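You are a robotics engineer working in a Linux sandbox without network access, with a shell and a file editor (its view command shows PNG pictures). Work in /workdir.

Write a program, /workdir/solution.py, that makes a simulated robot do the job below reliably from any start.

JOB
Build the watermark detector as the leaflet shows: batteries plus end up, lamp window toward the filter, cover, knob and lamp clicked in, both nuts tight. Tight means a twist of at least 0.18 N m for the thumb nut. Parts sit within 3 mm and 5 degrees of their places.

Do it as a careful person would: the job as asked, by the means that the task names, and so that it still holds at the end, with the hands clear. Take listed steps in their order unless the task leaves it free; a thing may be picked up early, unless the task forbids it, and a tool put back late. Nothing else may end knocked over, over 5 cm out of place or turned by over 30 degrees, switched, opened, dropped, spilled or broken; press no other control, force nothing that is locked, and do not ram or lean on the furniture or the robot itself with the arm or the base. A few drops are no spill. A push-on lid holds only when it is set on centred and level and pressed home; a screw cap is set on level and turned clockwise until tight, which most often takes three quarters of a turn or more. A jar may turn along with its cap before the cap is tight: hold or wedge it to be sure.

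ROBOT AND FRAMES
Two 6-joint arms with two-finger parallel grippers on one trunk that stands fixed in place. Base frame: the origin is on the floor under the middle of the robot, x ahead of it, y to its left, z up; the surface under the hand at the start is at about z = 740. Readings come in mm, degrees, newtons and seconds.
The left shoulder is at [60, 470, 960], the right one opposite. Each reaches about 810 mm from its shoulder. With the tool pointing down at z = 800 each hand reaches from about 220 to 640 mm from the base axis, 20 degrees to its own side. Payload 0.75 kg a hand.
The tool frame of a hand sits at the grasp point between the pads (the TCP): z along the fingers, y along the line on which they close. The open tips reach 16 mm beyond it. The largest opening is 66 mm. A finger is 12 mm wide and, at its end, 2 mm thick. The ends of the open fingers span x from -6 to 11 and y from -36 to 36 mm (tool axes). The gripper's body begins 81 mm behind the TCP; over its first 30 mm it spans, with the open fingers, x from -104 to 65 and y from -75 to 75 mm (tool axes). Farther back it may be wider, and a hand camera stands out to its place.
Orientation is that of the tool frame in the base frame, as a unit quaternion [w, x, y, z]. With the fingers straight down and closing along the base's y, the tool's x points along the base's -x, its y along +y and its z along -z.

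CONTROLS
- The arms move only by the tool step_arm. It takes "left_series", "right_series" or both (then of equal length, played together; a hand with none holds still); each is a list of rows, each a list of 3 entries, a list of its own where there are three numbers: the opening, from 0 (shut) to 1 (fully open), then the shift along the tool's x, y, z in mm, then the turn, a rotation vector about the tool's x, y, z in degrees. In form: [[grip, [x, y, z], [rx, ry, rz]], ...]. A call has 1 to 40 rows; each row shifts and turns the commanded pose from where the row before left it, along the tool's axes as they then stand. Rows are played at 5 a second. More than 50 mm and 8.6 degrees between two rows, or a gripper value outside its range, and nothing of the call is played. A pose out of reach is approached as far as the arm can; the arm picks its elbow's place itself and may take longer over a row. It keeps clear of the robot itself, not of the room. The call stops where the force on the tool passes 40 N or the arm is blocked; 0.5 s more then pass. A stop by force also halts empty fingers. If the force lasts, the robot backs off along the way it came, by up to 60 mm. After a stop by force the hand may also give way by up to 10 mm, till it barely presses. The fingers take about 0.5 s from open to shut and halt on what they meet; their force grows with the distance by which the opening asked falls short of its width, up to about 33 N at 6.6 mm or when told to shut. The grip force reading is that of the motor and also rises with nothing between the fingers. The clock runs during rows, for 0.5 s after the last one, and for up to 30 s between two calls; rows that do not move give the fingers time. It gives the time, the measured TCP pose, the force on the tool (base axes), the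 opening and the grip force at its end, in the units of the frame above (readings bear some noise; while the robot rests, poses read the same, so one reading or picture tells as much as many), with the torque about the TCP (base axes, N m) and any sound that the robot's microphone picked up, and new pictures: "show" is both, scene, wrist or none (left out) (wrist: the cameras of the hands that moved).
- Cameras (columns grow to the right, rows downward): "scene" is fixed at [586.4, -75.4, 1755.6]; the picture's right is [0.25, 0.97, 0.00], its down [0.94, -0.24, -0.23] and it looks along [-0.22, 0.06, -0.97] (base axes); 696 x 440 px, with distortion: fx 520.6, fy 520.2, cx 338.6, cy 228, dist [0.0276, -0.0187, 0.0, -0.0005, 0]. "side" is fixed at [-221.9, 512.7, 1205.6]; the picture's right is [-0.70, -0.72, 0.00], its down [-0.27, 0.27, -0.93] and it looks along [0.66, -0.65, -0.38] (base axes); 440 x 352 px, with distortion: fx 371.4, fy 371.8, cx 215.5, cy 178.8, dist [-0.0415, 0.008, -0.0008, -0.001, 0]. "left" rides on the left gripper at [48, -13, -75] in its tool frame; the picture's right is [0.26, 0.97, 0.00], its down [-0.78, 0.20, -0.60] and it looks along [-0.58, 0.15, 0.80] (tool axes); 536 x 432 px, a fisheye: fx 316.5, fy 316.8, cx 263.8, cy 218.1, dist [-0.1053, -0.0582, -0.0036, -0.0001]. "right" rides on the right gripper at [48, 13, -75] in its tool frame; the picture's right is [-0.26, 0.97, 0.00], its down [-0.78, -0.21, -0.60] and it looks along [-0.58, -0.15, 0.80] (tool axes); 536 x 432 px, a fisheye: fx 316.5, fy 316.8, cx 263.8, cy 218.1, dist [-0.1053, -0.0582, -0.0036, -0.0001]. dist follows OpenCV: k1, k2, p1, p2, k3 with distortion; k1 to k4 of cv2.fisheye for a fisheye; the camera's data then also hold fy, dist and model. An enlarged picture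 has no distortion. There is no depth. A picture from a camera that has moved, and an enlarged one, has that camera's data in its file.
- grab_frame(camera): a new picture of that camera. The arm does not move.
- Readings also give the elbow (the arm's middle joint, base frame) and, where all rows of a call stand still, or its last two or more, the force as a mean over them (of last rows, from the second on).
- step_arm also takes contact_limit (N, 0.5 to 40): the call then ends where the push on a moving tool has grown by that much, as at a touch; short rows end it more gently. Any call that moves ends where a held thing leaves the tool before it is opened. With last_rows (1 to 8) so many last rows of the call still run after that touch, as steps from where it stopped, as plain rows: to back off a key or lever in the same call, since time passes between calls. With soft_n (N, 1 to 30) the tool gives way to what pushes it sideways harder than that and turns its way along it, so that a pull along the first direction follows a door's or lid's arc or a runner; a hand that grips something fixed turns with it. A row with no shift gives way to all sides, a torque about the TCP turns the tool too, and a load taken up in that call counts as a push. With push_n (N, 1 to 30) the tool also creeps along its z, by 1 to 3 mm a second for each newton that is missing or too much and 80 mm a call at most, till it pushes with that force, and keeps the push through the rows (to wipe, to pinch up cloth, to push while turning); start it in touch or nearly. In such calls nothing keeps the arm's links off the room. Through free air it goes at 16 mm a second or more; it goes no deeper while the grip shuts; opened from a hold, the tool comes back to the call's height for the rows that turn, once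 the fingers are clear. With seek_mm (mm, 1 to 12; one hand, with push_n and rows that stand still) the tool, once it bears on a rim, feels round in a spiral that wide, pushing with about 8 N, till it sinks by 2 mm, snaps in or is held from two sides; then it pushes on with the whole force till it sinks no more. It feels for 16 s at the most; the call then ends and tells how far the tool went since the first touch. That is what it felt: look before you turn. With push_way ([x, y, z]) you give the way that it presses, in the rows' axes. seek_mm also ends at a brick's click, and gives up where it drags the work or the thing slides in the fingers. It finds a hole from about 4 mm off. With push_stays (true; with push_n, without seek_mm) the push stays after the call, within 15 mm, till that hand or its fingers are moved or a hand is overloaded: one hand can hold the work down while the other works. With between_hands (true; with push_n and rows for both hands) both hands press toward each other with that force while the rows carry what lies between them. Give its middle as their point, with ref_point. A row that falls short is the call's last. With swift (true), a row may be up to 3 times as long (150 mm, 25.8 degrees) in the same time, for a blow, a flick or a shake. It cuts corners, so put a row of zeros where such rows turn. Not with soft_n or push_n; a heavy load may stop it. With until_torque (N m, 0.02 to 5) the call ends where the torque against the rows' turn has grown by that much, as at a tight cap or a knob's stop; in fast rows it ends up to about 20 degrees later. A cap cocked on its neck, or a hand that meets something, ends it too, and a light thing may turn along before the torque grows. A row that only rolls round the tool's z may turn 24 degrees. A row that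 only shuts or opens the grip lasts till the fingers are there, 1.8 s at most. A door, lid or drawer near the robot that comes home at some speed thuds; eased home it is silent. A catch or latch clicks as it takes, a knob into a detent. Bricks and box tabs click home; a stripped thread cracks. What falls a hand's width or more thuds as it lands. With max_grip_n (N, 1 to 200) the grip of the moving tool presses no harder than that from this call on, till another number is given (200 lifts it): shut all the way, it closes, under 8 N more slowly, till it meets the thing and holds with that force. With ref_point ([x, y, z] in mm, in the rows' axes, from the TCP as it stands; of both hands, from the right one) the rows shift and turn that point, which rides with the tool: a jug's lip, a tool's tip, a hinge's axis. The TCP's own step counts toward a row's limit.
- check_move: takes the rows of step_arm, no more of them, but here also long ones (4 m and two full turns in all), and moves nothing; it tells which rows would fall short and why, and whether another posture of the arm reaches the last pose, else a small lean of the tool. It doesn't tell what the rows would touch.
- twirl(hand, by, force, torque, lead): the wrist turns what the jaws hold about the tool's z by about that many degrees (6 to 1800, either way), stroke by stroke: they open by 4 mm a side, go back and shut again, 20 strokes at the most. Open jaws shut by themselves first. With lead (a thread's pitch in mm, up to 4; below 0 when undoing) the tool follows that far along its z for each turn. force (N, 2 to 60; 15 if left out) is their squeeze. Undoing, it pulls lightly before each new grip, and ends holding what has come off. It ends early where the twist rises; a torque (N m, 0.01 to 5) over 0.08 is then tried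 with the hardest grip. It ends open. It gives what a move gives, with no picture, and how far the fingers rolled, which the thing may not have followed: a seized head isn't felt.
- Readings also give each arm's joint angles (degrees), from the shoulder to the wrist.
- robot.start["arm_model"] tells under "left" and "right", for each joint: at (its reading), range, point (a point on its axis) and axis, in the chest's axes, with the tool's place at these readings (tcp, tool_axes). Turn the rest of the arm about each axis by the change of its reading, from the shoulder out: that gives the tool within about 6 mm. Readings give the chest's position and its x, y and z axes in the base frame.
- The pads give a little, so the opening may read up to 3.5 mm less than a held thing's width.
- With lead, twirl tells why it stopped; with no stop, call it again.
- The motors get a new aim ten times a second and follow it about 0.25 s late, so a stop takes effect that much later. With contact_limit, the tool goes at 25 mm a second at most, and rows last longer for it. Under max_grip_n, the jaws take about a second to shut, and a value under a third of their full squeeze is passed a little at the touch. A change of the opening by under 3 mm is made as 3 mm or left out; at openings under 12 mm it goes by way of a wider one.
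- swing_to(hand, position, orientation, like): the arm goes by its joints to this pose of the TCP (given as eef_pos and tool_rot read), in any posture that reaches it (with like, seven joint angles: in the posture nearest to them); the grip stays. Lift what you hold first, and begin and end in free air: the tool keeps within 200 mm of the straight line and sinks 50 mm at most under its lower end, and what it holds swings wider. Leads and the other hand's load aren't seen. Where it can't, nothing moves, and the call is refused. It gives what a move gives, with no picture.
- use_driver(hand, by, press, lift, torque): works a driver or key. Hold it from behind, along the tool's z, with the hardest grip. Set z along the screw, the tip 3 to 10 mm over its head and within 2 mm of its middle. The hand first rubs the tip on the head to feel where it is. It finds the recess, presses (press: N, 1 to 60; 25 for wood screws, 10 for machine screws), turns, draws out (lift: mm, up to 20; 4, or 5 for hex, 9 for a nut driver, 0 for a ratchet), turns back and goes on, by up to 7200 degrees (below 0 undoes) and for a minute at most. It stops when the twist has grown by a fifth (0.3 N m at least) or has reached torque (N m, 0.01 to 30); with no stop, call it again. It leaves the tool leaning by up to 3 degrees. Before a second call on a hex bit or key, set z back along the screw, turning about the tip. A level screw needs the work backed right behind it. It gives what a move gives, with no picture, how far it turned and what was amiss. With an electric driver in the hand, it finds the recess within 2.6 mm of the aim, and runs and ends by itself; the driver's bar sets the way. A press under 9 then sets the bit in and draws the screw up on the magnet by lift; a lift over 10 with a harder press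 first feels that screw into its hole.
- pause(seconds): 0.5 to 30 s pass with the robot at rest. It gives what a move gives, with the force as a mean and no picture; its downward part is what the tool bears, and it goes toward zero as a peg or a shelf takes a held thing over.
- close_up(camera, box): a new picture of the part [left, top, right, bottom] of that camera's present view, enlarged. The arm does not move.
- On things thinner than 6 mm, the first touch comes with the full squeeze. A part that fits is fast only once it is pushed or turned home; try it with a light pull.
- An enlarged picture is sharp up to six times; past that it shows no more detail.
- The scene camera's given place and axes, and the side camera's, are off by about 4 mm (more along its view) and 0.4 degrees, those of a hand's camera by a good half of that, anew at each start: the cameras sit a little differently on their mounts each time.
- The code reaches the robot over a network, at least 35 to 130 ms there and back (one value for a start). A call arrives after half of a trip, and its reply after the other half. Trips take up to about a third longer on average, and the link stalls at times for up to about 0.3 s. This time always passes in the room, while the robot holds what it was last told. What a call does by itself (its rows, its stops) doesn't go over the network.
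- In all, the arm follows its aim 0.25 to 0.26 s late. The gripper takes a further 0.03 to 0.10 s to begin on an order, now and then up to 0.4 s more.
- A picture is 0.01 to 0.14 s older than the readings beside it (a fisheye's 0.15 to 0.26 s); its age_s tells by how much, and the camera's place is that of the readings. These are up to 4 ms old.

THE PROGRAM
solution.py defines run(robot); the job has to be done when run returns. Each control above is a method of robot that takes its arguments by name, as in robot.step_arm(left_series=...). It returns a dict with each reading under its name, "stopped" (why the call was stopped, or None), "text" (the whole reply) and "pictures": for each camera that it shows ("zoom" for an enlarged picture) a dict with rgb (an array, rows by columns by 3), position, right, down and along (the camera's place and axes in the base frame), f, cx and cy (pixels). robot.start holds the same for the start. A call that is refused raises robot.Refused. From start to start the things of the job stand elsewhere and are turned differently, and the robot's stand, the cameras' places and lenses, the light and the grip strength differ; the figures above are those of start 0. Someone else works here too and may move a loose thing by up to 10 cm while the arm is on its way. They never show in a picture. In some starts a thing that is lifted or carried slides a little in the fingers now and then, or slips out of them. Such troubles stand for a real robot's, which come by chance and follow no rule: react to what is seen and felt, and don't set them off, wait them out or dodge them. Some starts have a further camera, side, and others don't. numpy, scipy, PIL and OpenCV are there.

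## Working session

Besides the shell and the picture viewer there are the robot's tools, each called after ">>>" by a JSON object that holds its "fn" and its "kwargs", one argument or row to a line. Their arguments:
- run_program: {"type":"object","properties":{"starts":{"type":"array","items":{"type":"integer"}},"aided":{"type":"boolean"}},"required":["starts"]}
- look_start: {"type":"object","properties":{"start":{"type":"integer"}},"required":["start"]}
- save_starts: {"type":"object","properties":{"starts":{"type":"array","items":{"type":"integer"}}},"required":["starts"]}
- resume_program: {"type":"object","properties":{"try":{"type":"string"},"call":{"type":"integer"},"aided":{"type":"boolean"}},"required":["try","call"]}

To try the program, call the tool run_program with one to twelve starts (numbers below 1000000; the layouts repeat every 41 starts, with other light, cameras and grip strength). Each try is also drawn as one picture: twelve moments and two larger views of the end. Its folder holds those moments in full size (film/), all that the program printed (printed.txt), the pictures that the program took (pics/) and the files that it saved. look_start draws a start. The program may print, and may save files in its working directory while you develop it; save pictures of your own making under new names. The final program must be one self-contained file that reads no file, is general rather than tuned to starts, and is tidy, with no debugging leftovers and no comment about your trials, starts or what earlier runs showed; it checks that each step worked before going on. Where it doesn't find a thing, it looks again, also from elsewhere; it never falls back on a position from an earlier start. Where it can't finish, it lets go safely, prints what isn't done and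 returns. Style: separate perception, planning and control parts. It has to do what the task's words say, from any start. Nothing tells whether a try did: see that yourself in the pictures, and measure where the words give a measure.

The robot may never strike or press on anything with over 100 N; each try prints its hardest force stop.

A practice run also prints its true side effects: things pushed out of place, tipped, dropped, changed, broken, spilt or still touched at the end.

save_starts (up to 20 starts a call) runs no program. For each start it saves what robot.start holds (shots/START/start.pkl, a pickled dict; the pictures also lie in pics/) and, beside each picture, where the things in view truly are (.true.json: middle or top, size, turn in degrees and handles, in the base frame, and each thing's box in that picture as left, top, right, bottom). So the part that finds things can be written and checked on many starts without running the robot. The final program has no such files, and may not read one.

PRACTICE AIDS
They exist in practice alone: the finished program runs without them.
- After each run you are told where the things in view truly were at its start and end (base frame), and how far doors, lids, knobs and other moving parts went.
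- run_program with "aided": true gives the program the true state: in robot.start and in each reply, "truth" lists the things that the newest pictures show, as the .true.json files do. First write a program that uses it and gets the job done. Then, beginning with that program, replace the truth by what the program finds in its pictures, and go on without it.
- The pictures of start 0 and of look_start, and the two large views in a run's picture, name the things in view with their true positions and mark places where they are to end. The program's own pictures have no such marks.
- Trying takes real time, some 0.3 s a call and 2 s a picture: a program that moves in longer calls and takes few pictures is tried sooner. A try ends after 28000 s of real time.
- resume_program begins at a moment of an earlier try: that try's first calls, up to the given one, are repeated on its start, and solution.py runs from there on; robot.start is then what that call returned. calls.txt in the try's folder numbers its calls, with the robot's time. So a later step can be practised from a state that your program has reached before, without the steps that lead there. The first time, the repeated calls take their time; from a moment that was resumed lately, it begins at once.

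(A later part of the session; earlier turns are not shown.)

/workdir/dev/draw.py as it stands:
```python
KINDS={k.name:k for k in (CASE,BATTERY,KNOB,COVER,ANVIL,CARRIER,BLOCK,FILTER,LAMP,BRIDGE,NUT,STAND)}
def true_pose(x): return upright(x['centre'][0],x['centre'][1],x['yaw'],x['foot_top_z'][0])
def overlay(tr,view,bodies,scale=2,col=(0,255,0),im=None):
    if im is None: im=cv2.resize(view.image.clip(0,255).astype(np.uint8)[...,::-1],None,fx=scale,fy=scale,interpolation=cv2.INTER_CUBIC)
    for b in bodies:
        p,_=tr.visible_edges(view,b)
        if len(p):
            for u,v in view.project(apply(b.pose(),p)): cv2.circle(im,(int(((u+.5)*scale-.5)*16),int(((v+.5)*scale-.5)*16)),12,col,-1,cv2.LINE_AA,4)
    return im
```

```bash
cd /workdir && cat src/e_survey.py
```

```text
# ======================================================================================
# Perception: finding the kit on the table
# ======================================================================================

MAP_CORNER, MAP_SIZE = np.array([-100.0, -700.0]), np.array([1100, 1400])
CELL = 2
LEAST_SCORE, FAIR_SCORE, SURE_SCORE = 0.45, 0.6, 0.7
ANYWHERE, LEANING = on_table(200, 4), [4, 4, 9, 12, 12, 5]


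def fill(grid, corners, value, cell=1):
    """Paints the convex hull of some table points into a map."""
    sixteenths = np.rint((corners[:, :2] - MAP_CORNER)[:, ::-1] * 16 / cell).astype(np.int32)
    return cv2.fillConvexPoly(grid, cv2.convexHull(sixteenths), value, shift=4)


def look_up(grid, points, cell=1):
    cells = np.rint((points[..., :2] - MAP_CORNER) / cell).astype(int)
    return grid[cells[..., 0].clip(0, grid.shape[0] - 1), cells[..., 1].clip(0, grid.shape[1] - 1)]


def disc(radius):
    return cv2.getStructuringElement(cv2.MORPH_ELLIPSE, (2 * radius + 1,) * 2)


def closed(mask, radius):
    return cv2.morphologyEx(mask, cv2.MORPH_CLOSE, disc(radius))


def opened(mask, radius):
    return cv2.morphologyEx(mask, cv2.MORPH_OPEN, disc(radius))


def blobs(mask):
    """The middle and the area of each patch of a mask."""
    contours, _ = cv2.findContours(closed(mask, 2), cv2.RETR_EXTERNAL, cv2.CHAIN_APPROX_NONE)
    sums = [cv2.moments(cv2.convexHull(contour)) for contour in contours]
    return [(np.array([m["m01"], m["m10"]]) / m["m00"] * CELL + MAP_CORNER, m["m00"] * CELL**2)
            for m in sums if m["m00"] > 20]


def thick_spots(mask):
    """The middle and the radius of each thick place of a mask."""
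    depth = cv2.distanceTransform(closed(mask, 9), cv2.DIST_L2, 5)
    crowd = cv2.GaussianBlur(mask.astype(np.float32), (0, 0), 14)
    weight = cv2.GaussianBlur(depth, (0, 0), 2) + 6 * crowd
    cells = np.argwhere((weight == cv2.dilate(weight, disc(6))) & (depth > 1.9))
    return [(cell * CELL + MAP_CORNER, depth[tuple(cell)] * CELL) for cell in cells]


def table_edge(tones, seen, first, last):
    """The row between two rows of a top view at which the table begins."""
    steps = (tones[4:] - tones[:-4])[first:last]
    known = (seen[4:] & seen[:-4])[first:last]
    jumps = [np.linalg.norm(np.median(step[ok], axis=0) * [3, 3, 1]) if ok.sum() > 30 else 0
             for step, ok in zip(steps, known)]
    strong = np.flatnonzero(np.array(jumps) > max(0.1, 0.5 * max(jumps)))
    return first + (strong[-1] + 2 if len(strong) else 0)


def wood_field(tones, usable):
    """The smooth run of the wood's tone over a top view."""
    samples, some = tones[::4, ::4], usable[::4, ::4]
    if some.sum() < 50:
        return np.r_[WOOD_HUE, WOOD_LIGHT]
    x = np.linspace(-1, 1, some.shape[0]).clip(-0.5, 0.45)[:, None]
    y = np.linspace(-1, 1, some.shape[1]).clip(-0.8, 0.8)
    terms = np.stack([x**i * y**k for i in range(3) for k in range(5 - i)], axis=-1)
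    misses = samples[some] - np.median(samples[some], axis=0)
    for scale in (0.3, 0.2, 0.15, 0.1, 0.07, 0.05, 0.04):
        weights = 1 / (1 + ((misses * [1, 1, 0.3] / scale) ** 2).sum(axis=1, keepdims=True))
        factors = np.linalg.lstsq(terms[some] * weights, samples[some] * weights, rcond=1e-3)[0]
        misses = samples[some] - terms[some] @ factors
    return cv2.resize((terms @ factors).astype(np.float32), usable.shape[::-1])


class TopView:
    """A picture laid flat on the table top: where the table is, and where it is bare."""

    def __init__(self, view, table=None):
        self.eye = view.camera.pose()[:3, 3]
        x, y = np.indices(MAP_SIZE // CELL) * CELL + MAP_CORNER[:, None, None]
        strips = np.split(np.c_[x.ravel(), y.ravel(), np.full(x.size, TABLE)], 10)
        pixels = np.float32([view.project(strip) for strip in strips]).reshape(*x.shape, 2)
        self.seen = view.valid[view.cells(pixels)]
        rgb = cv2.remap(view.image, pixels, None, cv2.INTER_LINEAR)
        tones, self.table = tones_of(rgb), table
        if table is None:
            self.table = np.zeros(x.shape, np.uint8)
            near = table_edge(tones, self.seen & (abs(y) < 400), 110, 215)
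            beyond = self.seen & (x > x[near, 0]) & (x < 700)
            right = table_edge(tones.transpose(1, 0, 2), beyond.T, 0, 200)
            self.table[near:, right:] = x[near:, right:] < 800
        self.colours = colours_of(rgb, wood_field(tones, self.seen & (self.table > 0) & (x < 640)))
        contrast = tones - tones_of(cv2.medianBlur(rgb.astype(np.uint8), 25))
        black = (contrast[..., 2] < -0.35) & (contrast[..., :2].sum(axis=2) < -0.03)
        self.bare = opened(self.table & self.colours["wood"] & self.seen & ~black, 1)

    def flatten(self, points):
        """Where on the table points in the air seem to lie."""
        depths = np.maximum(self.eye[2] - points[..., 2:], 20)
        return self.eye + (points - self.eye) * (self.eye[2] - TABLE) / depths

    def raise_to(self, place, height):
        """Where a point at a height above the table is, if it seems to lie at a place on it."""
        return place + (self.eye[:2] - place) * height / (self.eye[2] - TABLE)

    def silhouette(self, bodies):
        mask = np.zeros_like(self.table)
        for body in bodies:
            for solid in body.shape.solids:
                fill(mask, self.flatten(apply(body.pose(), solid.corners)), 1, CELL)
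        return mask

    def unexplained(self, bodies):
        """What lies on the table besides some bodies."""
        explained = self.bare | cv2.dilate(self.silhouette(bodies), disc(2))
        return opened(self.table & self.seen & (1 - explained), 1)

    def leaflet_pose(self):
        """The pose of the board that best parts paper from bare wood along its lower border."""
        foot = [(x, 0, 0, 1) for x in np.linspace(-200, 200, 13)]
        sides = [(210 * side, y, -side, 0) for side in (-1, 1) for y in (8, 20, 32, 44)]
        border = np.array(foot + sides, float)
        points = np.r_[border[:, :2] + 7 * border[:, 2:], border[:, :2] - 7 * border[:, 2:]]
        points = np.c_[points, LEAFLET_SLOPE * points[:, 1].clip(0)]
        signs = np.repeat([1.0, -1.0], len(border))
        paper = cv2.GaussianBlur(self.seen * self.table - 2 * np.float32(self.bare), (0, 0), 2.5)
        places = lattice(range(500, 800, 5), range(-400, 400, 8), [0])
        best = 0.4, None
        for yaw in np.arange(-120, -59, 1.5):
            spots = self.flatten(apply(upright(0, 0, yaw, TABLE), points) + places[:, None])
            scores = (look_up(paper, spots, CELL) * signs).mean(axis=1)
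            if scores.max() > best[0]:
                best = scores.max(), upright(*places[scores.argmax(), :2], yaw, TABLE)
        return best[1]


@dataclass
class Match:
    """A pose at which a kind of thing fits a view, flat on the table or else `leaning`."""
    score: float
    kind: Kind
    pose: np.ndarray
    view: View
    leaning: bool


def best_of(matches):
    return max(matches, key=lambda match: match.score, default=None)


class Finder:
    """Finds things in a view; `enlarge(point, radius)` gives a nearer view of a ball."""

    def __init__(self, scene, view, enlarge):
        self.scene, self.tracker = scene, scene.tracker
        self.view, self.enlarge, self.top = view, enlarge, TopView(view, scene.table)

    def unexplained(self):
        """What lies on the table besides the known things, the fingers and the old clutter."""
        known = self.tracker.things + self.view.camera.chain()[1:2]
        return self.top.unexplained(known) & (1 - self.scene.clutter)

    def suppose(self, kind, pose):
        """Puts a new thing at a pose; the case, once known, is moved there with its parts."""
        known = [thing for thing in self.tracker.things if thing.kind is kind is CASE]
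        thing = known[0] if known else self.tracker.add(Thing(kind, None, pose), 0)
        self.tracker.attach(thing, None, ANYWHERE, pose)
        return thing

    def sweep(self, view, thing, rest, reach):
        """Turns and shifts a thing on its support till its edges fit a view best."""
        kind, origin = thing.kind, thing.local @ inverse(rest)
        period = 360 / kind.turns if lean_of(rest) < 1 else 360
        span = np.arange(-reach, reach + 0.1, 1.5)
        steps = lattice(span, span)
        best = -1.0, thing.local
        for yaw in [0] if period < 90 else np.arange(0, period, min(6, 300 / kind.radius)):
            thing.local = origin @ turn(z=yaw) @ rest
            points, tangents = self.tracker.visible_edges(view, thing)
            if len(points) > 16:
                stride = 1 + len(points) // 130
                edges = points[::stride], tangents[::stride]
                pixels, normals, rates, _ = self.tracker.linearise(view, thing, *edges)
                scores = view.edge_scores(pixels, normals, rates[..., :2], steps, 2.0)
                if scores.max() > best[0]:
                    best = scores.max(), shift(*steps[scores.argmax()]) @ thing.local
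        thing.local = best[1]

    def score(self, view, thing, **options):
        """Fits a thing to a view, and tells how well its edges and its colours agree with it."""
        share = self.tracker.align(view, thing, **options)
        return share * (0.4 + 0.6 * self.tracker.colour_score(view, thing))

    def settle(self, view, thing, pose, leaning):
        """The match that a thing comes to from a pose. Upright and flat ones are the likeliest."""
        self.tracker.attach(thing, None, LEANING if leaning else ANYWHERE, pose)
        score = self.score(view, thing, needed=0.4, search=leaning)
        score *= 0.88 * self.scene.props_up(thing) if leaning else 1
        score *= 1 if pose[2, 2] > 0.9 else 0.93
        return Match(score, thing.kind, thing.local, view, leaning)

    def match(self, kind, place, rest, reach, strange=None):
        """Fits a kind of thing near a place. Strange cells round its outline count against it."""
        tracker, pose = self.tracker, shift(*place) @ rest
        view = self.enlarge(apply(pose, kind.middle), kind.radius + reach + 15)
        before = tracker.snapshot()
        thing = self.suppose(kind, pose)
        self.sweep(view, thing, rest, reach)
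        swept, origin, matches = tracker.snapshot(), thing.local @ inverse(rest), []
        silhouette = self.top.silhouette([thing])
        for yaw in (0, 180) if kind.turns == 1 or lean_of(rest) > 1 else (0,):
            for leaning in (False, True) if view.fisheye else (False,):
                tracker.restore(swept)
                matches.append(self.settle(view, thing, origin @ turn(z=yaw) @ rest, leaning))
        tracker.restore(before)
        best = best_of(matches)
        if strange is not None:
            border = cv2.dilate(silhouette, disc(4)) > cv2.dilate(silhouette, disc(2))
            best.score *= 1 - strange[border].sum() / (1 + border.sum())
        return best

    def adopt(self, match):
        thing = self.suppose(match.kind, match.pose)
        self.tracker.align(match.view, thing, needed=0.0, search=False)
        self.tracker.loosen(thing, in_space(3, 4) if match.leaning else on_table(2, 0.7))
        return thing

    def still_there(self, thing):
        """Whether a known thing shows about where it was, or cannot be seen there anyway."""
        if len(self.tracker.visible_edges(self.view, thing)[0]) < 24:
            return True
        view = self.enlarge(thing.middle(), thing.kind.radius + 20)
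        return self.score(view, thing, doubt=on_table(3, 2), needed=0.5) > LEAST_SCORE

    def case(self):
        """Looks all over the view for the case. Returns whether it is there."""
        blue = self.top.colours["blue"] & self.top.table & self.top.seen
        spots = [spot for spot, radius in thick_spots(opened(blue, 4)) if radius > 48]
        places = [(*self.top.raise_to(spot, DECK / 2), TABLE) for spot in spots]
        matches = [self.match(CASE, place, np.eye(4), 27, blue) for place in places]
        if best := best_of(match for match in matches if match.score > 0.4):
            self.scene.case = self.adopt(best)
        return best is not None

    def case_by_hand(self):
        """The same in the view of a hand, whose own pose may be in doubt as well."""
        top, before = self.top, self.tracker.snapshot()
        shown = top.table & top.seen & (1 - top.silhouette([self.view.camera.parent]))
        patches = blobs(opened(top.colours["blue"] & shown, 3))
        places = [top.raise_to(spot, DECK) for spot, area in patches if 12000 < area < 45000]
        for place, yaw in itertools.product(places, range(0, 360, 15)):
            case = self.suppose(CASE, upright(*place, yaw, TABLE))
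            self.tracker.attach(case, None, on_table(18, 6))
            if self.score(self.view, case) > SURE_SCORE:
                self.scene.case = case
                return True
            self.tracker.restore(before)
        return False

    def matches_at(self, spot, area, strange, tumbled):
        """The matches at a spot for the missing parts that would cover about an area, if given."""
        for kind in dict.fromkeys(self.scene.missing_kinds()):
            for rest in kind.distinct_rests()[:None if tumbled else 1]:
                floor = STAND_FLOOR * (kind is FILTER and lean_of(rest) < 1)
                place = *self.top.raise_to(spot, floor + apply(rest, kind.middle)[2]), TABLE + floor
                silhouette = self.top.silhouette([Thing(kind, None, shift(*place) @ rest)])
                covered = silhouette.sum() * CELL**2
                if area is None or 0.7 * covered - 450 < area < 1.25 * covered + 900:
                    yield self.match(kind, place, rest, 18 if area is None else 12, strange)

    def parts(self, near, tumbled):
        """Adds the missing parts that it finds, near a point first. Returns them with scores."""
        scores, matches = {}, []
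        for crowded, least in ((False, FAIR_SCORE), (True, LEAST_SCORE)):
            missing, strange = self.scene.missing_kinds(), self.unexplained()
            matches = [match for match in matches if match.score <= FAIR_SCORE]
            spots = blobs(strange)
            if crowded:
                spots = [(spot, None) for spot, _ in thick_spots(strange)]
            spots.sort(key=lambda spot: np.hypot(*(spot[0] - near[:2])))
            for spot, area in spots[:len(missing) + 8]:
                sure = [match.kind for match in matches if match.score > FAIR_SCORE]
                if all(sure.count(kind) >= missing.count(kind) for kind in missing):
                    break
                if best := best_of(self.matches_at(spot, area, strange, tumbled)):
                    matches.append(best)
            for match in sorted(matches, key=lambda match: -match.score):
                silhouette = self.top.silhouette([Thing(match.kind, None, match.pose)]) > 0
                wanted = match.score > least and match.kind in self.scene.missing_kinds()
                if wanted and self.unexplained()[silhouette].mean() > 0.2:
                    scores[self.adopt(match)] = match.score
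        return scores

    def rummage(self, kind, near):
        """Tries a missing part all round a point, also on top of things, and adds it if it fits."""
        matches = []
        for spot in near[:2] + lattice((0, -32, 32), (0, -32, 32)):
            floors = {self.scene.height_at(spot, radius) for radius in (0, 0.6 * kind.radius)}
            for floor, rest in itertools.product(floors, kind.distinct_rests()):
                match = self.match(kind, (*spot, floor), rest, 18)
                match.score *= self.scene.has_room(kind, match.pose)
                match.score *= 1 if floor == TABLE else 0.87
                matches.append(match)
            if best_of(matches).score > 0.8:
                break
        if best_of(matches).score > FAIR_SCORE:
            self.adopt(best_of(matches))


class Scene:
    """What is known of the table and of the things on it."""

    def __init__(self):
        self.tracker = Tracker()
        self.things, self.case = self.tracker.things, None
        self.table = self.watched = None
        self.clutter = np.zeros(MAP_SIZE // CELL, np.uint8)
        self.ground = np.full(MAP_SIZE, TABLE, np.float32)
        self.stale, self.lost_at = False, None

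    def of_kind(self, kind):
        return [thing for thing in self.things if thing.kind is kind]

    def loose_parts(self):
        return [thing for thing in self.things
                if thing.parent is None and thing.kind not in (CASE, STAND, LEAFLET)]

    def fitted_parts(self):
        return [thing for thing in self.things if self.case and thing.parent is self.case]

    def missing_kinds(self):
        kinds = [socket.kind for socket in SOCKETS]
        return [kind for k, kind in enumerate(kinds)
                if kinds[:k].count(kind) >= len(self.of_kind(kind))]

    def search_centre(self):
        return self.case.middle() if self.lost_at is None else self.lost_at

    def height_at(self, spot, radius, besides=None):
        """The highest top of the table and of the kit within a radius of a spot."""
        tops = [TABLE]
        for thing in set(self.things) - {besides, *self.of_kind(LEAFLET)}:
            for solid in thing.shape.solids:
                corners = apply(thing.pose(), solid.corners)
                outline = cv2.convexHull(corners[:, :2].astype(np.float32))
                if cv2.pointPolygonTest(outline, spot.tolist(), True) >= -radius:
                    tops.append(round(corners[:, 2].max()))
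        return max(tops)

    def props_up(self, part):
        """Whether there is something near a part on which it could lean."""
        height = self.height_at(part.middle()[:2], np.linalg.norm(part.kind.size) / 2, part)
        return height > max(TABLE, part.bottom() - 5)

    def has_room(self, kind, pose):
        """Whether a part can be at a pose without its core lying in the table or in the kit."""
        inward = np.maximum(0.3, 1 - 8 / np.array(kind.size))
        core = apply(pose, kind.middle + (np.concatenate(kind.shape.points) - kind.middle) * inward)
        buried = core[:, 2] < TABLE - 1
        for thing in self.things:
            if thing.kind is not STAND or lean_of(pose) > 5:
                for solid in thing.shape.solids:
                    buried |= solid.holds(apply(inverse(thing.pose()), core), 0)
        return buried.mean() < 0.05

    def lose(self, part):
        """Forgets a part that is no longer where it was."""
        self.stale, self.lost_at = True, part.middle()
        self.tracker.remove(part)

    def is_seated(self, part, seat):
        pose = inverse(self.case.pose() @ seat) @ part.pose()
        twisted = not part.kind.is_round and abs(yaw_of(pose)) > 4
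        near = np.hypot(*pose[:2, 3]) < 2.5 and abs(pose[2, 3]) < 3.2
        return near and lean_of(pose) < 8 and not twisted

    def chart(self, top):
        """Takes the table and the leaflet from an overview. Returns the unknown obstacles in it."""
        self.table, self.watched = top.table, top.table & top.seen
        if (pose := top.leaflet_pose()) is not None:
            for leaflet in self.of_kind(LEAFLET):
                self.tracker.remove(leaflet)
            self.tracker.add(Thing(LEAFLET, None, pose), on_table(5, 1))
        unknown = opened(top.unexplained(self.things), 3)
        grown = np.kron(cv2.dilate(unknown, disc(6)), np.ones((CELL, CELL), np.float32))
        self.ground = TABLE + CLUTTER_HEIGHT * grown
        self.ground[:int(TRUNK_FRONT - MAP_CORNER[0])] = TRUNK_TOP
        return unknown

    def doubt(self, part):
        """Makes an obstacle of all the table to which a missing part may have been moved."""
        around = np.zeros_like(self.ground)
        fill(around, ring(100 + part.kind.radius, 24) + part.middle()[:2], part.top())
        fill(around, apply(self.case.pose(), np.c_[centred(220, 156), np.zeros(4)]), 0)
        self.ground, self.stale = np.maximum(self.ground, around), True


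class Eyes:
    """Keeps the scene up to date from the robot's cameras."""

    def __init__(self, robot, scene):
        self.robot, self.scene, self.tracker = robot, scene, scene.tracker
        picture = robot.start["pictures"]["scene"]
        pose = shift(*picture["position"])
        axes = np.c_[picture["right"], picture["down"], picture["along"]]
        pose[:3, :3] = Rotation.from_matrix(axes).as_matrix()
        self.camera = self.tracker.add(Frame(None, pose), [8, 8, 0, 0, 0, 0.5])
        self.overview, self.enlargements = None, []

    def enlarge(self, point, radius):
        """An enlarged view of the scene camera that holds a ball, as far as the overview does."""
        size = np.array(self.overview.valid.shape[::-1])
        scale = self.overview.focal[0] / apply(inverse(self.camera.pose()), point)[2]
        middle = self.overview.project(point)[0]
        low, high = [(middle + sign * radius * scale).clip(2, size - 2) for sign in (-1, 1)]
        for box, view in self.enlargements:
            if (box[:2] <= low).all() and (high <= box[2:]).all():
                return view
        half = size / 2 * np.clip(max(0.5, 2.2 * radius / size[1]) * scale, 1 / 6, 0.9)
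        box = np.tile(middle.clip(half + 1, size - half - 1), 2) + np.r_[-half, half]
        reply = self.robot.close_up(camera="scene", box=box.tolist())
        view = View(reply["pictures"]["zoom"], self.camera)
        self.enlargements = self.enlargements[-5:] + [(box, view)]
        return view

    def take_overview(self):
        reply = self.robot.grab_frame(camera="scene")
        self.overview, self.enlargements = View(reply["pictures"]["scene"], self.camera), []
        return self.overview

    def spot_case(self):
        """Takes an overview and charts the table by it. Returns whether it shows the case."""
        finder, case = Finder(self.scene, self.take_overview(), self.enlarge), self.scene.case
        self.scene.chart(finder.top)
        return case is not None and finder.still_there(case) or finder.case()

    def spot_parts(self, tumbled):
        """Looks for the loose parts in the overview. Returns the finds that need a nearer look."""
        scene, finder = self.scene, Finder(self.scene, self.overview, self.enlarge)
        for part in scene.loose_parts():
            if not finder.still_there(part):
                scene.lose(part)
        finds = finder.parts(scene.search_centre(), tumbled)
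        self.add_stand(finds if tumbled else [])
        scene.chart(finder.top)
        return [part for part in finds if finds[part] < SURE_SCORE or part.kind.way_of(part.pose())]

    def take_stock(self):
        """Charts the overview with all that has been found; beside a whole kit, it is clutter."""
        scene = self.scene
        unknown = scene.chart(TopView(self.overview, scene.table))
        if not scene.missing_kinds() and not scene.clutter.any():
            scene.clutter = cv2.dilate(unknown, disc(3))
        scene.stale = False

    def add_stand(self, finds):
        """Reckons with a stand under an upright filter, though a new find may be without it."""
        for part in set(self.scene.of_kind(FILTER)) & set(self.scene.loose_parts()):
            if lean_of(part.pose()) < 5:
                self.tracker.loosen(part, [0, 0, STAND_FLOOR * (part in finds), 0, 0, 0])
                offsets = [stand.middle() - part.middle() for stand in self.scene.of_kind(STAND)]
                if all(np.hypot(*offset[:2]) > 20 for offset in offsets):
                    stand = Thing(STAND, None, shift(z=-STAND_FLOOR) @ part.pose())
                    self.tracker.add(stand, on_table(8, 2))

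    def finder_in(self, hand, picture):
        view = View(picture, hand.camera)
        return Finder(self.scene, view, lambda point, radius: view)

    def seek(self, hand, picture, near, thorough):
        """Looks for the missing parts in a hand's picture, near a point first."""
        self.look(hand, picture)
        finder = self.finder_in(hand, picture)
        if thorough:
            for kind in self.scene.missing_kinds():
                finder.rummage(kind, near)
        finder.parts(near, tumbled=True)
        self.add_stand(self.scene.loose_parts())

    def glance(self):
        """The things in whose places the scene camera now sees bare wood."""
        top, gone = TopView(self.take_overview(), self.scene.table), []
        for thing in self.scene.loose_parts() + [self.scene.case]:
            covered = cv2.erode(top.silhouette([thing]), disc(2)) > 0
            if top.bare[covered].sum() > 4 + covered.sum() * (0.2 if thing.kind is CASE else 0.6):
                gone.append(thing)
        return gone

    def orient(self, view, part):
        """Flips a part's model so that its mark is where a view shows it, or else is hidden."""
        before, poses, votes = self.tracker.snapshot(), part.kind.flips(part.local), []
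        for pose in poses:
            part.local = pose
            self.tracker.align(view, part, in_space(1.5, 1), 0.3)
            votes.append(self.tracker.mark_vote(view, part))
            self.tracker.restore(before)
        part.local = poses[np.argmax(votes)]
        part.oriented = 1 in votes or any(votes) and part.kind.turns > 1

    def look(self, hand, picture, focus=None):
        """Corrects all in a hand's picture. Returns what it shows; a held part may be hidden."""
        scene, tracker, view = self.scene, self.tracker, View(picture, hand.camera)
        tracker.renew_play(hand)
        if not any(thing.parent is hand for thing in scene.things):
            tracker.align(view, hand, needed=0.7)
        seen, riders = set(), [part for part in scene.fitted_parts() if part is not focus]
        for doubt in (on_table(0.3, 0.1), on_table(6, 3)):
            if not seen and tracker.align(view, scene.case, doubt, 0.68, riders=riders):
                seen.add(scene.case)
        for thing in scene.loose_parts() + scene.of_kind(STAND):
            distance = np.linalg.norm(thing.middle() - hand.camera.pose()[:3, 3])
            if thing is not focus and distance < 330:
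                tracker.align(view, thing, on_table(0.3, 0.3), 0.75)
        if focus not in (None, scene.case):
            if focus.parent is hand and not tracker.edges_in(view, [focus]):
                seen.add(focus)
            elif any(tracker.align(view, focus, *terms) for terms in self.doubts_about(focus)):
                seen.add(focus)
                if not focus.oriented and focus.parent is not scene.case:
                    self.orient(view, focus)
        return seen

    def doubts_about(self, part):
        """The doubts within which a part is sought in turn, each with the share of edges needed."""
        if part.parent is self.scene.case:
            return [([0.3, 0.3, 0.7 if part.kind is NUT else 0.1, 0.1, 0.1, 0.3], 0.6)]
        if part.parent:
            firm, slid = [0.2, 0.2, 0.2, 0.5, 1.0, 0.5], [3, 1.5, 3, 4, 9, 5]
            return [(firm, 0.82), (slid, 0.9), (firm, 0.68), (slid, 0.6)]
        if part.lies_flat():
            return [(on_table(1, 1), 0.7), (on_table(7, 10), 0.6), (LEANING, 0.85)]
        return [(in_space(1, 2), 0.7), (in_space(4, 10), 0.6)]
```

```bash
cd /workdir && head -60 runs/030_start1004/out.txt | cut -c1-220; echo ...; tail -12 runs/030_start1004/out.txt | cut -c1-220; echo; head -30 runs/029_start1004/out.txt | cut -c1-220; ls runs/030_start1004 runs/030_start1004/pics | head -40
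```

```text
   0     0s  FOLD_UP
   2     4s  FIND_KIT
  15     4s   spot_parts MISSING ['block']lamp:0:8 plate:0:288 carri:0:5 bridg:0:5 nut:0:5 knob:0:10 cover:0:9 nut:0:8 batte:0:8 filte:0:9 batte:0:6 ODD [('acrylic block', [393.0, -174.0, 754.0], 0)]
  15     4s   CALIBRATE left
  18    22s    look l fing[0.98] case[0.92] d[-9.6  8.1  3. ] seen1
  21    27s    look l fing[0.97] case[0.97] d[ 0.1 -2.2 -1.7] seen1
  24    33s    look l fing[0.97] case[0.89] d[0.8 2.  0.1] seen1
  24    33s   CALIBRATE right
  28    42s    look r fing[0.87] case[0.91] d[-21.7   0.5  -4.4] seen1
  31    47s    look r fing[0.96] case[0.99] d[ 0.5 -1.7 -2.4] seen1
  34    54s    look r fing[0.88] case[0.91] d[ 1.2  0.9 -1.8] seen1
  39    64s   look l fing[0.97] case[0.91] d[ 0.3 -1.6 -1.1] seen1
  39    64s   seek MISSING ['block']lamp:0:6 plate:0:295 carri:0:7 bridg:0:6 nut:0:6 knob:0:5 cover:0:5 nut:0:6 batte:0:2 filte:0:4 batte:0:6 ODD [('acrylic block', [393.0, -174.0, 754.0], 0)]
  42    78s   look l fing[0.96] case[0.96] d[ 1.2 -0.1 -0.8] seen1
  42    78s   seek MISSING ['block']lamp:0:5 plate:0:296 carri:0:7 bridg:0:6 nut:0:6 knob:0:5 cover:0:4 nut:0:5 batte:0:2 filte:0:3 batte:0:5 ODD [('acrylic block', [393.0, -174.0, 754.0], 0)]
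  45    86s   look l fing[0.98] case[0.9] d[-1.5  0.  -0.3] seen1
  45    86s   seek MISSING ['block']lamp:0:5 plate:0:295 carri:0:7 bridg:0:6 nut:0:6 knob:0:4 cover:0:4 nut:0:5 batte:0:2 filte:0:3 batte:0:5 ODD [('acrylic block', [393.0, -174.0, 754.0], 0)]
  48   105s   look l fing[0.97] case[0.95] d[ 0.5 -0.3 -0.7] seen1
  48   105s   seek MISSING ['block']lamp:0:5 plate:0:295 carri:0:7 bridg:0:6 nut:0:6 knob:0:4 cover:0:4 nut:0:5 batte:0:2 filte:0:2 batte:0:5 ODD [('acrylic block', [393.0, -174.0, 754.0], 0)]
  51   116s   look l fing[0.97] case[1.0] d[-0.1  0.2  1.5] seen1
  51   116s   seek MISSING ['block']lamp:0:5 plate:0:296 carri:0:7 bridg:0:6 nut:0:6 knob:0:4 cover:0:4 nut:0:5 batte:0:2 filte:0:3 batte:0:5 ODD [('acrylic block', [393.0, -174.0, 754.0], 0)]
  54   124s   look l fing[0.98] case[0.91] d[ 0.8 -0.1 -1.5] seen1
  54   124s   seek MISSING ['block']lamp:0:5 plate:0:296 carri:0:7 bridg:0:6 nut:0:6 knob:0:4 cover:0:4 nut:0:5 batte:0:2 filte:0:3 batte:0:5 ODD [('acrylic block', [393.0, -174.0, 754.0], 0)]
  59   145s   look r fing[0.94] case[0.91] d[-0.8 -0.6 -0.3] seen1
  59   145s   seek MISSING ['block']lamp:0:5 plate:0:295 carri:0:7 bridg:0:6 nut:0:6 knob:0:4 cover:0:4 nut:0:5 batte:0:2 filte:0:3 batte:0:5 ODD [('acrylic block', [393.0, -174.0, 754.0], 0)]
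  64   158s   look l fing[0.97] case[0.95] d[-0.1 -0.7  1.7] seen1
  64   158s   seek MISSING ['block']lamp:0:4 plate:0:295 carri:0:7 bridg:0:6 nut:0:6 knob:0:4 cover:0:4 nut:0:5 batte:0:2 filte:0:3 batte:0:5 ODD [('acrylic block', [393.0, -174.0, 754.0], 0)]
  67   173s   look l fing[0.96] case[0.89] d[0.8 0.6 0.1] seen1
  67   173s   seek MISSING ['block']lamp:0:4 plate:0:295 carri:0:7 bridg:0:6 nut:0:5 knob:0:4 cover:0:4 nut:0:5 batte:0:3 filte:0:2 batte:0:5 ODD [('acrylic block', [393.0, -174.0, 754.0], 0)]
  72   190s   look r fing[0.89] case[0.9] d[ 1.2  2.2 -1.3] seen1
  72   190s   seek MISSING ['block']lamp:0:4 plate:0:295 carri:0:5 bridg:0:6 nut:0:5 knob:0:4 cover:0:4 nut:0:5 batte:0:3 filte:0:2 batte:0:5 ODD [('acrylic block', [393.0, -174.0, 754.0], 0)]
  75   199s   look r fing[0.97] case[0.0, 0.0] d[-1.3  1.6  0.5] seen0
  75   199s   seek MISSING ['block']lamp:0:5 plate:0:294 carri:0:7 bridg:0:7 nut:0:6 knob:0:4 cover:0:4 nut:0:5 batte:0:4 filte:0:3 batte:0:6 ODD [('acrylic block', [393.0, -174.0, 754.0], 0)]
  78   218s   look r fing[0.91] case[0.97] d[ 2.1 -1.8 -0.2] seen1
  78   218s   seek MISSING ['block']lamp:0:4 plate:0:294 carri:0:7 bridg:0:7 nut:0:6 knob:0:4 cover:0:4 nut:0:5 batte:0:4 filte:0:3 batte:0:6 ODD [('acrylic block', [393.0, -174.0, 754.0], 0)]
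  83   232s   look l fing[0.97] case[1.0] d[ 0.5 -0.5  1.3] seen1
  83   232s   seek MISSING ['block']lamp:0:5 plate:0:295 carri:0:7 bridg:0:7 nut:0:6 knob:0:4 cover:0:4 nut:0:5 batte:0:4 filte:0:3 batte:0:6 ODD [('acrylic block', [393.0, -174.0, 754.0], 0)]
  86   244s   look l fing[0.92] case[0.0, 0.0] d[-2.2  0.6 -2.6] seen0
  86   244s   seek MISSING ['block']lamp:0:4 plate:0:295 carri:0:7 bridg:0:7 nut:0:6 knob:0:4 cover:0:4 nut:0:5 batte:0:4 filte:0:3 batte:0:6 ODD [('acrylic block', [393.0, -174.0, 754.0], 0)]
  89   255s   look l fing[0.97] case[1.0] d[2.3 1.1 3.7] seen1
  89   255s   seek MISSING ['block']lamp:0:4 plate:0:295 carri:0:7 bridg:0:7 nut:0:6 knob:0:4 cover:0:4 nut:0:5 batte:0:4 filte:0:4 batte:0:6 ODD [('acrylic block', [393.0, -174.0, 754.0], 0)]
  94   278s   look r fing[0.86] case[0.0, 0.0] d[ 1.5  1.2 -1.5] seen0
  94   278s   seek MISSING ['block']lamp:0:4 plate:0:295 carri:0:7 bridg:0:7 nut:0:6 knob:0:4 cover:0:4 nut:0:5 batte:0:4 filte:0:4 batte:0:6 ODD [('acrylic block', [393.0, -174.0, 754.0], 0)]
  97   286s   look r fing[0.95] case[0.0, 0.0] d[-0.6  0.7 -1.3] seen0
  97   286s   seek MISSING ['block']lamp:0:4 plate:0:294 carri:0:7 bridg:0:8 nut:0:6 knob:0:4 cover:0:4 nut:0:5 batte:0:5 filte:0:4 batte:0:6 ODD [('acrylic block', [393.0, -174.0, 754.0], 0)]
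 100   297s   look r fing[0.95] case[0.0, 0.0] d[-0.5 -0.6  0.1] seen0
 100   297s   seek MISSING ['block']lamp:0:4 plate:0:290 carri:0:7 bridg:0:8 nut:0:6 knob:0:4 cover:0:4 nut:0:5 batte:0:4 filte:0:4 batte:0:6 ODD [('acrylic block', [393.0, -174.0, 754.0], 0)]
 100   297s   take_stock MISSING ['block']lamp:0:4 plate:0:290 carri:0:7 bridg:0:8 nut:0:6 knob:0:4 cover:0:4 nut:0:5 batte:0:4 filte:0:4 batte:0:6 ODD [('acrylic block', [393.0, -174.0, 754.0], 0)]
 100   297s  RESULT [-5. -3.] BAD ['plate [ 148.18 -248.65] -87 way0 z740'] ['block']
 100   297s  SURVEY
 114   310s   adopt block 0.55  tilt 0 z 754
 114   310s   spot_parts lamp:0:4 plate:0:294 carri:0:8 bridg:0:7 nut:0:6 knob:0:4 cover:0:3 nut:0:5 batte:0:3 filte:0:4 batte:0:6 block:0:558 ODD []
 114   310s   REFIT block
 118   332s    look l fing[0.95] case[0.0, 0.0] d[-0.9 -2.4 -1.9] seen0
 118   332s    seek MISSING ['block']lamp:0:4 plate:0:294 carri:0:8 bridg:0:8 nut:0:7 knob:0:3 cover:0:3 nut:0:5 batte:0:3 filte:0:4 batte:0:6 ODD [('acrylic block', [393.0, -174.0, 754.0], 0)]
 121   356s   look l fing[0.98] case[0.91] d[ 0.5  1.7 -1.8] seen1
 121   356s   seek MISSING ['block']lamp:0:4 plate:0:294 carri:0:8 bridg:0:8 nut:0:7 knob:0:3 cover:0:3 nut:0:5 batte:0:3 filte:0:4 batte:0:6 ODD [('acrylic block', [393.0, -174.0, 754.0], 0)]
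 124   368s   look l fing[0.95] case[0.97] d[ 0.4  0.2 -1. ] seen1
 124   368s   seek MISSING ['block']lamp:0:4 plate:0:295 carri:0:8 bridg:0:8 nut:0:7 knob:0:3 cover:0:3 nut:0:5 batte:0:3 filte:0:4 batte:0:6 ODD [('acrylic block', [393.0, -174.0, 754.0], 0)]
 127   376s   look l fing[0.98] case[0.92] d[-0.5 -1.5  0.7] seen1
...
 171   552s   seek MISSING ['block']lamp:0:5 plate:0:295 carri:0:8 bridg:0:8 nut:0:7 knob:0:4 cover:0:4 nut:0:5 batte:0:5 filte:0:4 batte:0:6 ODD [('acrylic block', [393.0, -174.0, 754.0], 0)]
 176   571s   look r fing[0.86] case[0.0, 0.0] d[ 1.   1.3 -2.2] seen0
 176   571s   seek MISSING ['block']lamp:0:4 plate:0:295 carri:0:8 bridg:0:9 nut:0:7 knob:0:4 cover:0:4 nut:0:5 batte:0:5 filte:0:4 batte:0:6 ODD [('acrylic block', [393.0, -174.0, 754.0], 0)]
 179   575s   look r fing[0.96] case[0.0, 0.0] d[-0.3  0.8 -1.3] seen0
 179   575s   seek MISSING ['block']lamp:0:5 plate:0:295 carri:0:8 bridg:0:9 nut:0:7 knob:0:4 cover:0:5 nut:0:5 batte:0:5 filte:0:4 batte:0:7 ODD [('acrylic block', [393.0, -174.0, 754.0], 0)]
 182   584s   look r fing[0.93] case[0.0, 0.0] d[-4.9  4.9 -4.7] seen0
 182   584s   seek MISSING ['block']lamp:0:4 plate:0:294 carri:0:7 bridg:0:8 nut:0:6 knob:0:4 cover:0:4 nut:0:5 batte:0:4 filte:0:4 batte:0:6 ODD [('acrylic block', [393.0, -174.0, 754.0], 0)]
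 182   584s   take_stock MISSING ['block']lamp:0:4 plate:0:294 carri:0:7 bridg:0:8 nut:0:6 knob:0:4 cover:0:4 nut:0:5 batte:0:4 filte:0:4 batte:0:6 ODD [('acrylic block', [393.0, -174.0, 754.0], 0)]
 182   584s  RESULT [-4. -3.] BAD ['plate [ 144.98 -255.38] -87 way0 z740'] ['block']
 182   584s  FINISH
 182   584s   FREE_HAND right
 185   602s  END real 1039 cpu 323

   0     0s  FOLD_UP
   2     4s  FIND_KIT
  13     4s   spot_parts lamp:0:8 carri:0:5 bridg:0:5 block:0:5 nut:0:5 knob:0:10 cover:0:9 nut:0:8 batte:0:8 filte:0:9 plate:0:8 batte:0:6 ODD []
  13     4s   CALIBRATE left
  16    19s    look l fing[0.98] case[0.92] d[-9.7  7.9  2.9] seen1
  19    24s    look l fing[0.97] case[0.96] d[-0.  -2.1 -1.5] seen1
  22    30s    look l fing[0.98] case[0.9] d[1.  1.9 0.1] seen1
  22    30s   CALIBRATE right
  26    39s    look r fing[0.86] case[0.9] d[-20.9  -0.3  -5.3] seen1
  29    44s    look r fing[0.95] case[0.99] d[-0.1 -2.  -1.1] seen1
  32    50s    look r fing[0.88] case[0.95] d[ 0.9  1.4 -1.3] seen1
  32    50s   take_stock lamp:0:5 carri:0:7 bridg:0:6 block:0:5 nut:0:6 knob:0:5 cover:0:5 nut:0:6 batte:0:2 filte:0:3 plate:0:5 batte:0:6 ODD []
  32    50s  RESULT [-4. -3.] ok [] []
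  32    50s  SURVEY
  43    56s   spot_parts lamp:0:5 carri:0:7 bridg:0:6 block:0:5 nut:0:6 knob:0:5 cover:0:4 nut:0:6 batte:0:2 filte:0:3 plate:0:6 batte:0:6 ODD []
  43    56s   take_stock lamp:0:5 carri:0:7 bridg:0:6 block:0:5 nut:0:6 knob:0:5 cover:0:4 nut:0:6 batte:0:2 filte:0:3 plate:0:6 batte:0:6 ODD []
  43    56s  RESULT [-4. -3.] ok [] []
  43    56s  FINISH
  43    56s  END real 154 cpu 21
runs/030_start1004:
calls.txt
film
film.png
moves.pkl
out.txt
ov
pics
printed.txt
solution.py
st

runs/030_start1004/pics:
000_left.json
000_left.png
000_right.json
000_right.png
000_scene.json
000_scene.png
000_side.json
000_side.png
003_scene.json
003_scene.png
004_zoom.json
004_zoom.png
005_zoom.json
005_zoom.png
006_zoom.json
006_zoom.png
008_zoom.json
008_zoom.png
009_zoom.json
009_zoom.png
010_zoom.json
010_zoom.png
011_zoom.json
011_zoom.png
012_zoom.json
012_zoom.png
013_zoom.json
```

```bash
cd /workdir && cat dev/trace.py; ls dev; cat /tmp/e.py
```

```text
# ---- dev instrumentation ----
import sys,os,time,pickle,traceback
exec(open('/workdir/dev/draw.py').read())
np.set_printoptions(suppress=True,linewidth=220,precision=2)
cv2.setNumThreads(1)
class Tr: calls=0; t=0; truth=[]; depth=0; looks=0; job=None; t0=time.time()
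def log(*a): print('%4d %5.0fs'%(Tr.calls,Tr.t),' '*Tr.depth,*a,file=Tr.out)
def short(k): return k.name.split()[-1][:5]
class Spy:
    def __init__(s,r): s._r=r; s.start=r.start; s.Refused=r.Refused
    def __getattr__(s,n):
        f=getattr(s._r,n)
        def g(**k):
            try: r=f(**k)
            except s.Refused as e: log('REFUSED',n,e); raise
            Tr.calls+=1; Tr.t=r.get('time_s',Tr.t)
            if r.get('truth') and r['pictures']: Tr.truth=r['truth']
            odd=[l for l in r['text'].split('\n') if not l.startswith(('left_','right_','time_s','chest','left joints','right joints','stops so far'))]
            if odd and n not in('grab_frame','close_up'): log('TEXT',n,' / '.join(odd)[:400].replace('; the commanded pose is now the measured one',''),'Tz',r['left_ft_torque'][2],r['right_ft_torque'][2])
            return r
        return g
def desc(a):
    if isinstance(a,Arm): return a.side
    if isinstance(a,(Thing,Socket)): return short(a.kind)
    if isinstance(a,Route): return '%s %s %s direct%d'%(a.side,short(a.part.kind),desc(a.grasp),a.direct)
    if isinstance(a,Grasp): return 'w%.0f lean%.0f'%(a.width,lean_of(a.tool))
    if isinstance(a,np.ndarray) and a.shape==(4,4): return str(a[:3,3].round())
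    return '' if isinstance(a,(list,np.ndarray)) and np.size(a,0)>3 else str(a)[:30]
def traced(cls,name):
    f=getattr(cls,name)
    def g(s,*a,**k):
        log(name.upper(),*[desc(x) for x in a]); Tr.depth+=1
        try: return f(s,*a,**k)
        except Trouble as e:
            if not hasattr(e,'told'): log('TROUBLE',e); e.told=1
            raise
        finally: Tr.depth-=1
    setattr(cls,name,g)
for c in (Job,Hands):
    for n in list(vars(c)):
        if not n.startswith('_') and n not in('look','held','travel','park','open_sockets','watch','grasp_on','attempt','accept','mind_table','build','reach','lift','grip','release','lower','confirm','go_to_nut','turn_nut','fetch','slack','peer','find_mark','seek','routes','grip_nut','park_all','find_case','search'): traced(c,n)
def shown(cls,name,fmt):
    f=getattr(cls,name)
    def g(s,*a,**k):
        r=f(s,*a,**k); o=fmt(s,r,*a)
        if o: log(name,o)
        return r
    setattr(cls,name,g)
def terr(t):
    T=[x for x in Tr.truth if x['name']==t.kind.name]
    return '%.0f'%min(np.linalg.norm(x['centre']-t.middle()) for x in T) if T else ''
shown(Eyes,'glance',lambda s,r:r and 'GONE '+str([short(t.kind) for t in r]))
def found(s,r,*a):
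    r=s.scene.missing_kinds()
    return ('MISSING '+str([short(k) for k in r]) if r else '')+' '.join('%s:%d:%s'%(short(t.kind),t.kind.way_of(t.pose()),terr(t)) for t in s.scene.loose_parts())+' ODD '+str([(x['name'],x['centre'],x['tilt']) for x in Tr.truth if x['tilt']>8 or any(x['name']==k.name for k in r)])
shown(Eyes,'spot_parts',found); shown(Eyes,'take_stock',found); shown(Eyes,'seek',found)
shown(Finder,'adopt',lambda s,r,m:(m.score<.75 or Tr.calls>60) and '%s %.2f %s tilt %.0f z %.0f'%(short(m.kind),m.score,'leaning'*m.leaning,np.degrees(np.arccos(m.pose[2,2].clip(-1,1))),apply(m.pose,m.kind.middle)[2]))
shown(Eyes,'orient',lambda s,r,v,p:'%s way %d %s'%(short(p.kind),p.kind.way_of(p.pose()),p.oriented))
shown(Scene,'lose',lambda s,r,p:'%s %s'%(short(p.kind),s.lost_at))
shown(Arm,'roll',lambda s,r,*a:a[0]>0 and '%.0f of %.0f %s T %.2f gap %.1f'%(r[0],a[0],r[1],s.reply[s.side+'_ft_torque'][2],s.gap))
shown(Arm,'feel_twist',lambda s,r:'%.2f F %s'%(r,s.force))
shown(Hands,'draw_tight',lambda s,r,*a:'%.2f'%r)
shown(Job,'screw',lambda s,r,*a:'%s %s true %s'%(r,np.array([s.slack(k) for k in STUDS if k in s.fitted]),[(x['centre'][2],x['tilt']) for x in Tr.truth if x['centre'][2]>820 and x['name'] in(NUT.name,BRIDGE.name)]))
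Arm.force=property(lambda s:np.array(s.reply[s.side+'_ft_force']))
_align=Tracker.align
def align(s,view,body,*a,**k):
    r=_align(s,view,body,*a,**k); Tr.shares.setdefault(body,[]).append(round(float(r),2)); return r
Tracker.align=align; Tr.shares={}
_look=Eyes.look
def look(s,hand,picture,focus=None,**k):
    Tr.shares={}; case=s.scene.case; c0=inverse(hand.pose())@case.pose(); f0=inverse(hand.pose())@focus.pose() if focus else None
    save('look%04d'%Tr.calls,(s.scene,hand,focus,picture,Tr.truth))
    r=_look(s,hand,picture,focus,**k); o='look %s fing%s case%s d%s'%(hand.side[0],Tr.shares.get(hand,''),Tr.shares.get(case,''),(inverse(hand.pose())@case.pose()-c0)[:3,3].round(1))
    o+=' seen%d'%len(r)
    if focus and focus is not case:
        o+=' %s%s d%s'%(short(focus.kind),Tr.shares.get(focus,''),six_of(inverse(f0)@inverse(hand.pose())@focus.pose()).round(1))
        rel=inverse(case.pose())@focus.pose()
        if focus.parent and abs(rel[:2,3]).max()<100:
            o+=' incase%s lean%.1f yaw%.1f'%(rel[:3,3].round(1),lean_of(rel),wrap(yaw_of(rel),180))
            T=[x for x in Tr.truth if x['name']==focus.kind.name]; C=[x for x in Tr.truth if x['name']==CASE.name]
            if T and C:
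                x=min(T,key=lambda x:np.linalg.norm(x['centre']-focus.middle())); o+=' TRUE%s z%s t%s'%(apply(inverse(true_pose(C[0])),x['centre'])[:2].round(1),x['foot_top_z'][0]-740,x['tilt'])
    log(o)
    v=View(picture,hand.camera); im=overlay(s.tracker,v,[t for t in s.scene.things if t is not focus]+[hand],1.5)
    if focus in s.scene.things: overlay(s.tracker,v,[focus],1.5,(255,0,255),im)
    cv2.putText(im,str(Tr.calls),(5,30),0,1,(0,255,255),2); cv2.imwrite('ov/%04d.jpg'%Tr.calls,im); return r
Eyes.look=look
_play=Arm.play
def play(s,commands,**k):
    q0=s.readings; c0=s.command
    try: return _play(s,commands,**k)
    finally: pickle.dump(dict(call=Tr.calls,side=s.side,q0=q0,c0=c0,cmds=np.array(commands),q=s.readings,c=s.command,head=s.heading,lag=s.command_for(s.readings)-s.readings,F=s.force,who=[f.name for f in traceback.extract_stack()[:-1] if f.name!='g'][-4:],gap=s.gap),Tr.moves); Tr.moves.flush()
Arm.play=play
_trim=Arm.trim
def trim(s,frame,goal,*a,**k):
    m=s.miss(frame,goal); c=Tr.calls; r=_trim(s,frame,goal,*a,**k); log('trim',m,'->',s.miss(frame,goal),'n',Tr.calls-c,'h %.1f'%(frame.pose()[2,3]-goal[2,3])); return r
Arm.trim=trim
_dip=Arm.dip
def dip(s,d,*a,**k):
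    p=s.hand.pose(); F=s.force; r=_dip(s,d,*a,**k); log('dip %.1f'%d,'moved',(s.hand.pose()-p)[:3,3],'F',s.force); return r
Arm.dip=dip
def told(name):
    f=getattr(Arm,name)
    def g(s,*a,**k):
        p=s.hand.pose(); r=f(s,*a,**k); log(name,*[desc(x) for x in a[:1]],'moved',(s.hand.pose()-p)[:3,3],'F',s.force); return r
    setattr(Arm,name,g)
told('rub'); told('press')
_sf=Arm.set_fingers
def sf(s,o,**k): _sf(s,o,**k); log('fingers %.0f -> %.1f'%(o,s.gap),'F',s.force)
Arm.set_fingers=sf
def _shared(): return [v for k,v in sorted(globals().items()) if isinstance(v,Kind)]+SOCKETS+[v.shape for k,v in sorted(globals().items()) if isinstance(v,Kind)]
class Pk(pickle.Pickler):
    def persistent_id(s,o):
        if isinstance(o,Spy): return 'robot'
        if isinstance(o,View): return 'none'
        if isinstance(o,type) and globals().get(o.__name__) is o: return 'g:'+o.__name__
        if isinstance(o,Kind): return 'k:'+o.name
        if isinstance(o,Socket): return 's:%d'%SOCKETS.index(o)
        if isinstance(o,Shape):
            for k in globals().values():
                if isinstance(k,Kind) and k.shape is o: return 'h:'+k.name
class Un(pickle.Unpickler):
    def persistent_load(s,i):
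        if i=='robot': return Tr.robot
        if i=='none': return None
        if i[0]=='g': return globals()[i[2:]]
        if i[0]=='s': return SOCKETS[int(i[2:])]
        k=[k for k in globals().values() if isinstance(k,Kind) and k.name==i[2:]][0]
        return k if i[0]=='k' else k.shape
import gzip
def save(name,o):
    with gzip.open('st/'+name+'.pkl','wb',1) as f: Pk(f).dump(o)
def load(path): return Un(gzip.open(path)).load()
def checkpoint(cls,name):
    f=getattr(cls,name)
    def g(s,*a,**k): save('%04d_%s'%(Tr.calls,name),(s,a)); return f(s,*a,**k)
    setattr(cls,name,g)
for n in ('fit','make_room','run_down','tighten','free_hand','survey'):
    if hasattr(Job,n): checkpoint(Job,n)
_build=Job.build
def build(s):
    try: _build(s)
    except Trouble: raise
    except Exception: log('EXC',traceback.format_exc()); raise
Job.build=build
_run=run
def run(robot):
    Tr.out=open('out.txt','w',1); Tr.moves=open('moves.pkl','wb'); os.makedirs('ov',exist_ok=True); os.makedirs('st',exist_ok=True); Tr.robot=Spy(robot)
    try: (globals().get('experiment') or _run)(Tr.robot)
    except Exception: log(traceback.format_exc()); print('EXC',traceback.format_exc()[-300:])
    log('END real %.0f cpu %.0f'%(time.time()-Tr.t0,time.process_time()))
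KEEP
arm1.py
ba1.py
base0.py
batt.py
batt2.py
brief.sh
build.py
check.sh
col1.py
crop.py
draw.py
err1.pkl
err1.py
err2.pkl
err3.py
exp.py
exp2.py
files.py
fing1.py
fing2.py
fing3.py
fit0.py
geo1.py
geo2.py
key.sh
kinfit.py
lag1.py
lag2.py
lag3.py
lag4.py
lag5.py
lag6.py
lib.py
lib2.py
lint.py
measure1.py
montage.py
plandbg.py
plansim.py
plot.py
replay1.py
s1.py
s2.py
s3.py
s4.py
s5.py
s6.py
s7.py
scores1.py
sub.py
t1.py
t10.py
t11.py
t12.py
t13.py
t14.py
t15.py
t2.py
t3.py
t4.py
t5.py
t6.py
t7.py
t8.py
t9.py
trace.py
truth.py
v1.py
exec(open('/workdir/dev/replay1.py').read().split("if __name__")[0]); cv2.setNumThreads(1)
num=lambda f:int(f.split('/')[-1].split('_')[0]); ims=[]
_m=Finder.match
def m(s,*a): r=_m(s,*a); SC.append((round(float(r.score),2),np.round(a[1][:2]).tolist(),r.pose[:2,3].round().tolist(),round(yaw_of(r.pose)))); return r
_s=Finder.score
def s_(s,*a,**k): r=_s(s,*a,**k); SC.append(r); return r
Finder.score=s_
for d in sys.argv[1:]:
    p=pic(d+'/pics/003_scene.png')
    class R: start={'pictures':{'scene':p}}
    sc=Scene(); e=Eyes(R,sc); top=TopView(View(p,e.camera)); sc.chart(top); snap=sc.tracker.snapshot(); print(d,truth(int(d.split('start')[1]))[0]['centre'],truth(int(d.split('start')[1]))[0]['yaw'])
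    for f in sorted(glob.glob(d+'/pics/*_left.png')+glob.glob(d+'/pics/*_right.png'),key=num)[2:8]:
        sc.tracker.restore(snap); sc.case=None; q=pic(f); side=f.split('_')[-1][:-4]; h=sc.tracker.hands[side]
        P=shift(*q['position']); P[:3,:3]=Rotation.from_matrix(np.c_[q['right'],q['down'],q['along']]).as_matrix(); h.joints.read(joint_angles(side,P@inverse(h.camera.local)))
        SC=[]; t=time.time(); fi=e.finder_in(h,q); r=fi.case_by_hand(); blue=fi.top.colours['blue']&fi.top.table&fi.top.seen
        print(' ',num(f),side,'%.0fs'%(time.time()-t),r,len(SC),np.sort(SC)[-3:],r and (sc.case.pose()[:2,3].round(),round(yaw_of(sc.case.pose())))); ims.append(q['rgb'][...,::-1])
```

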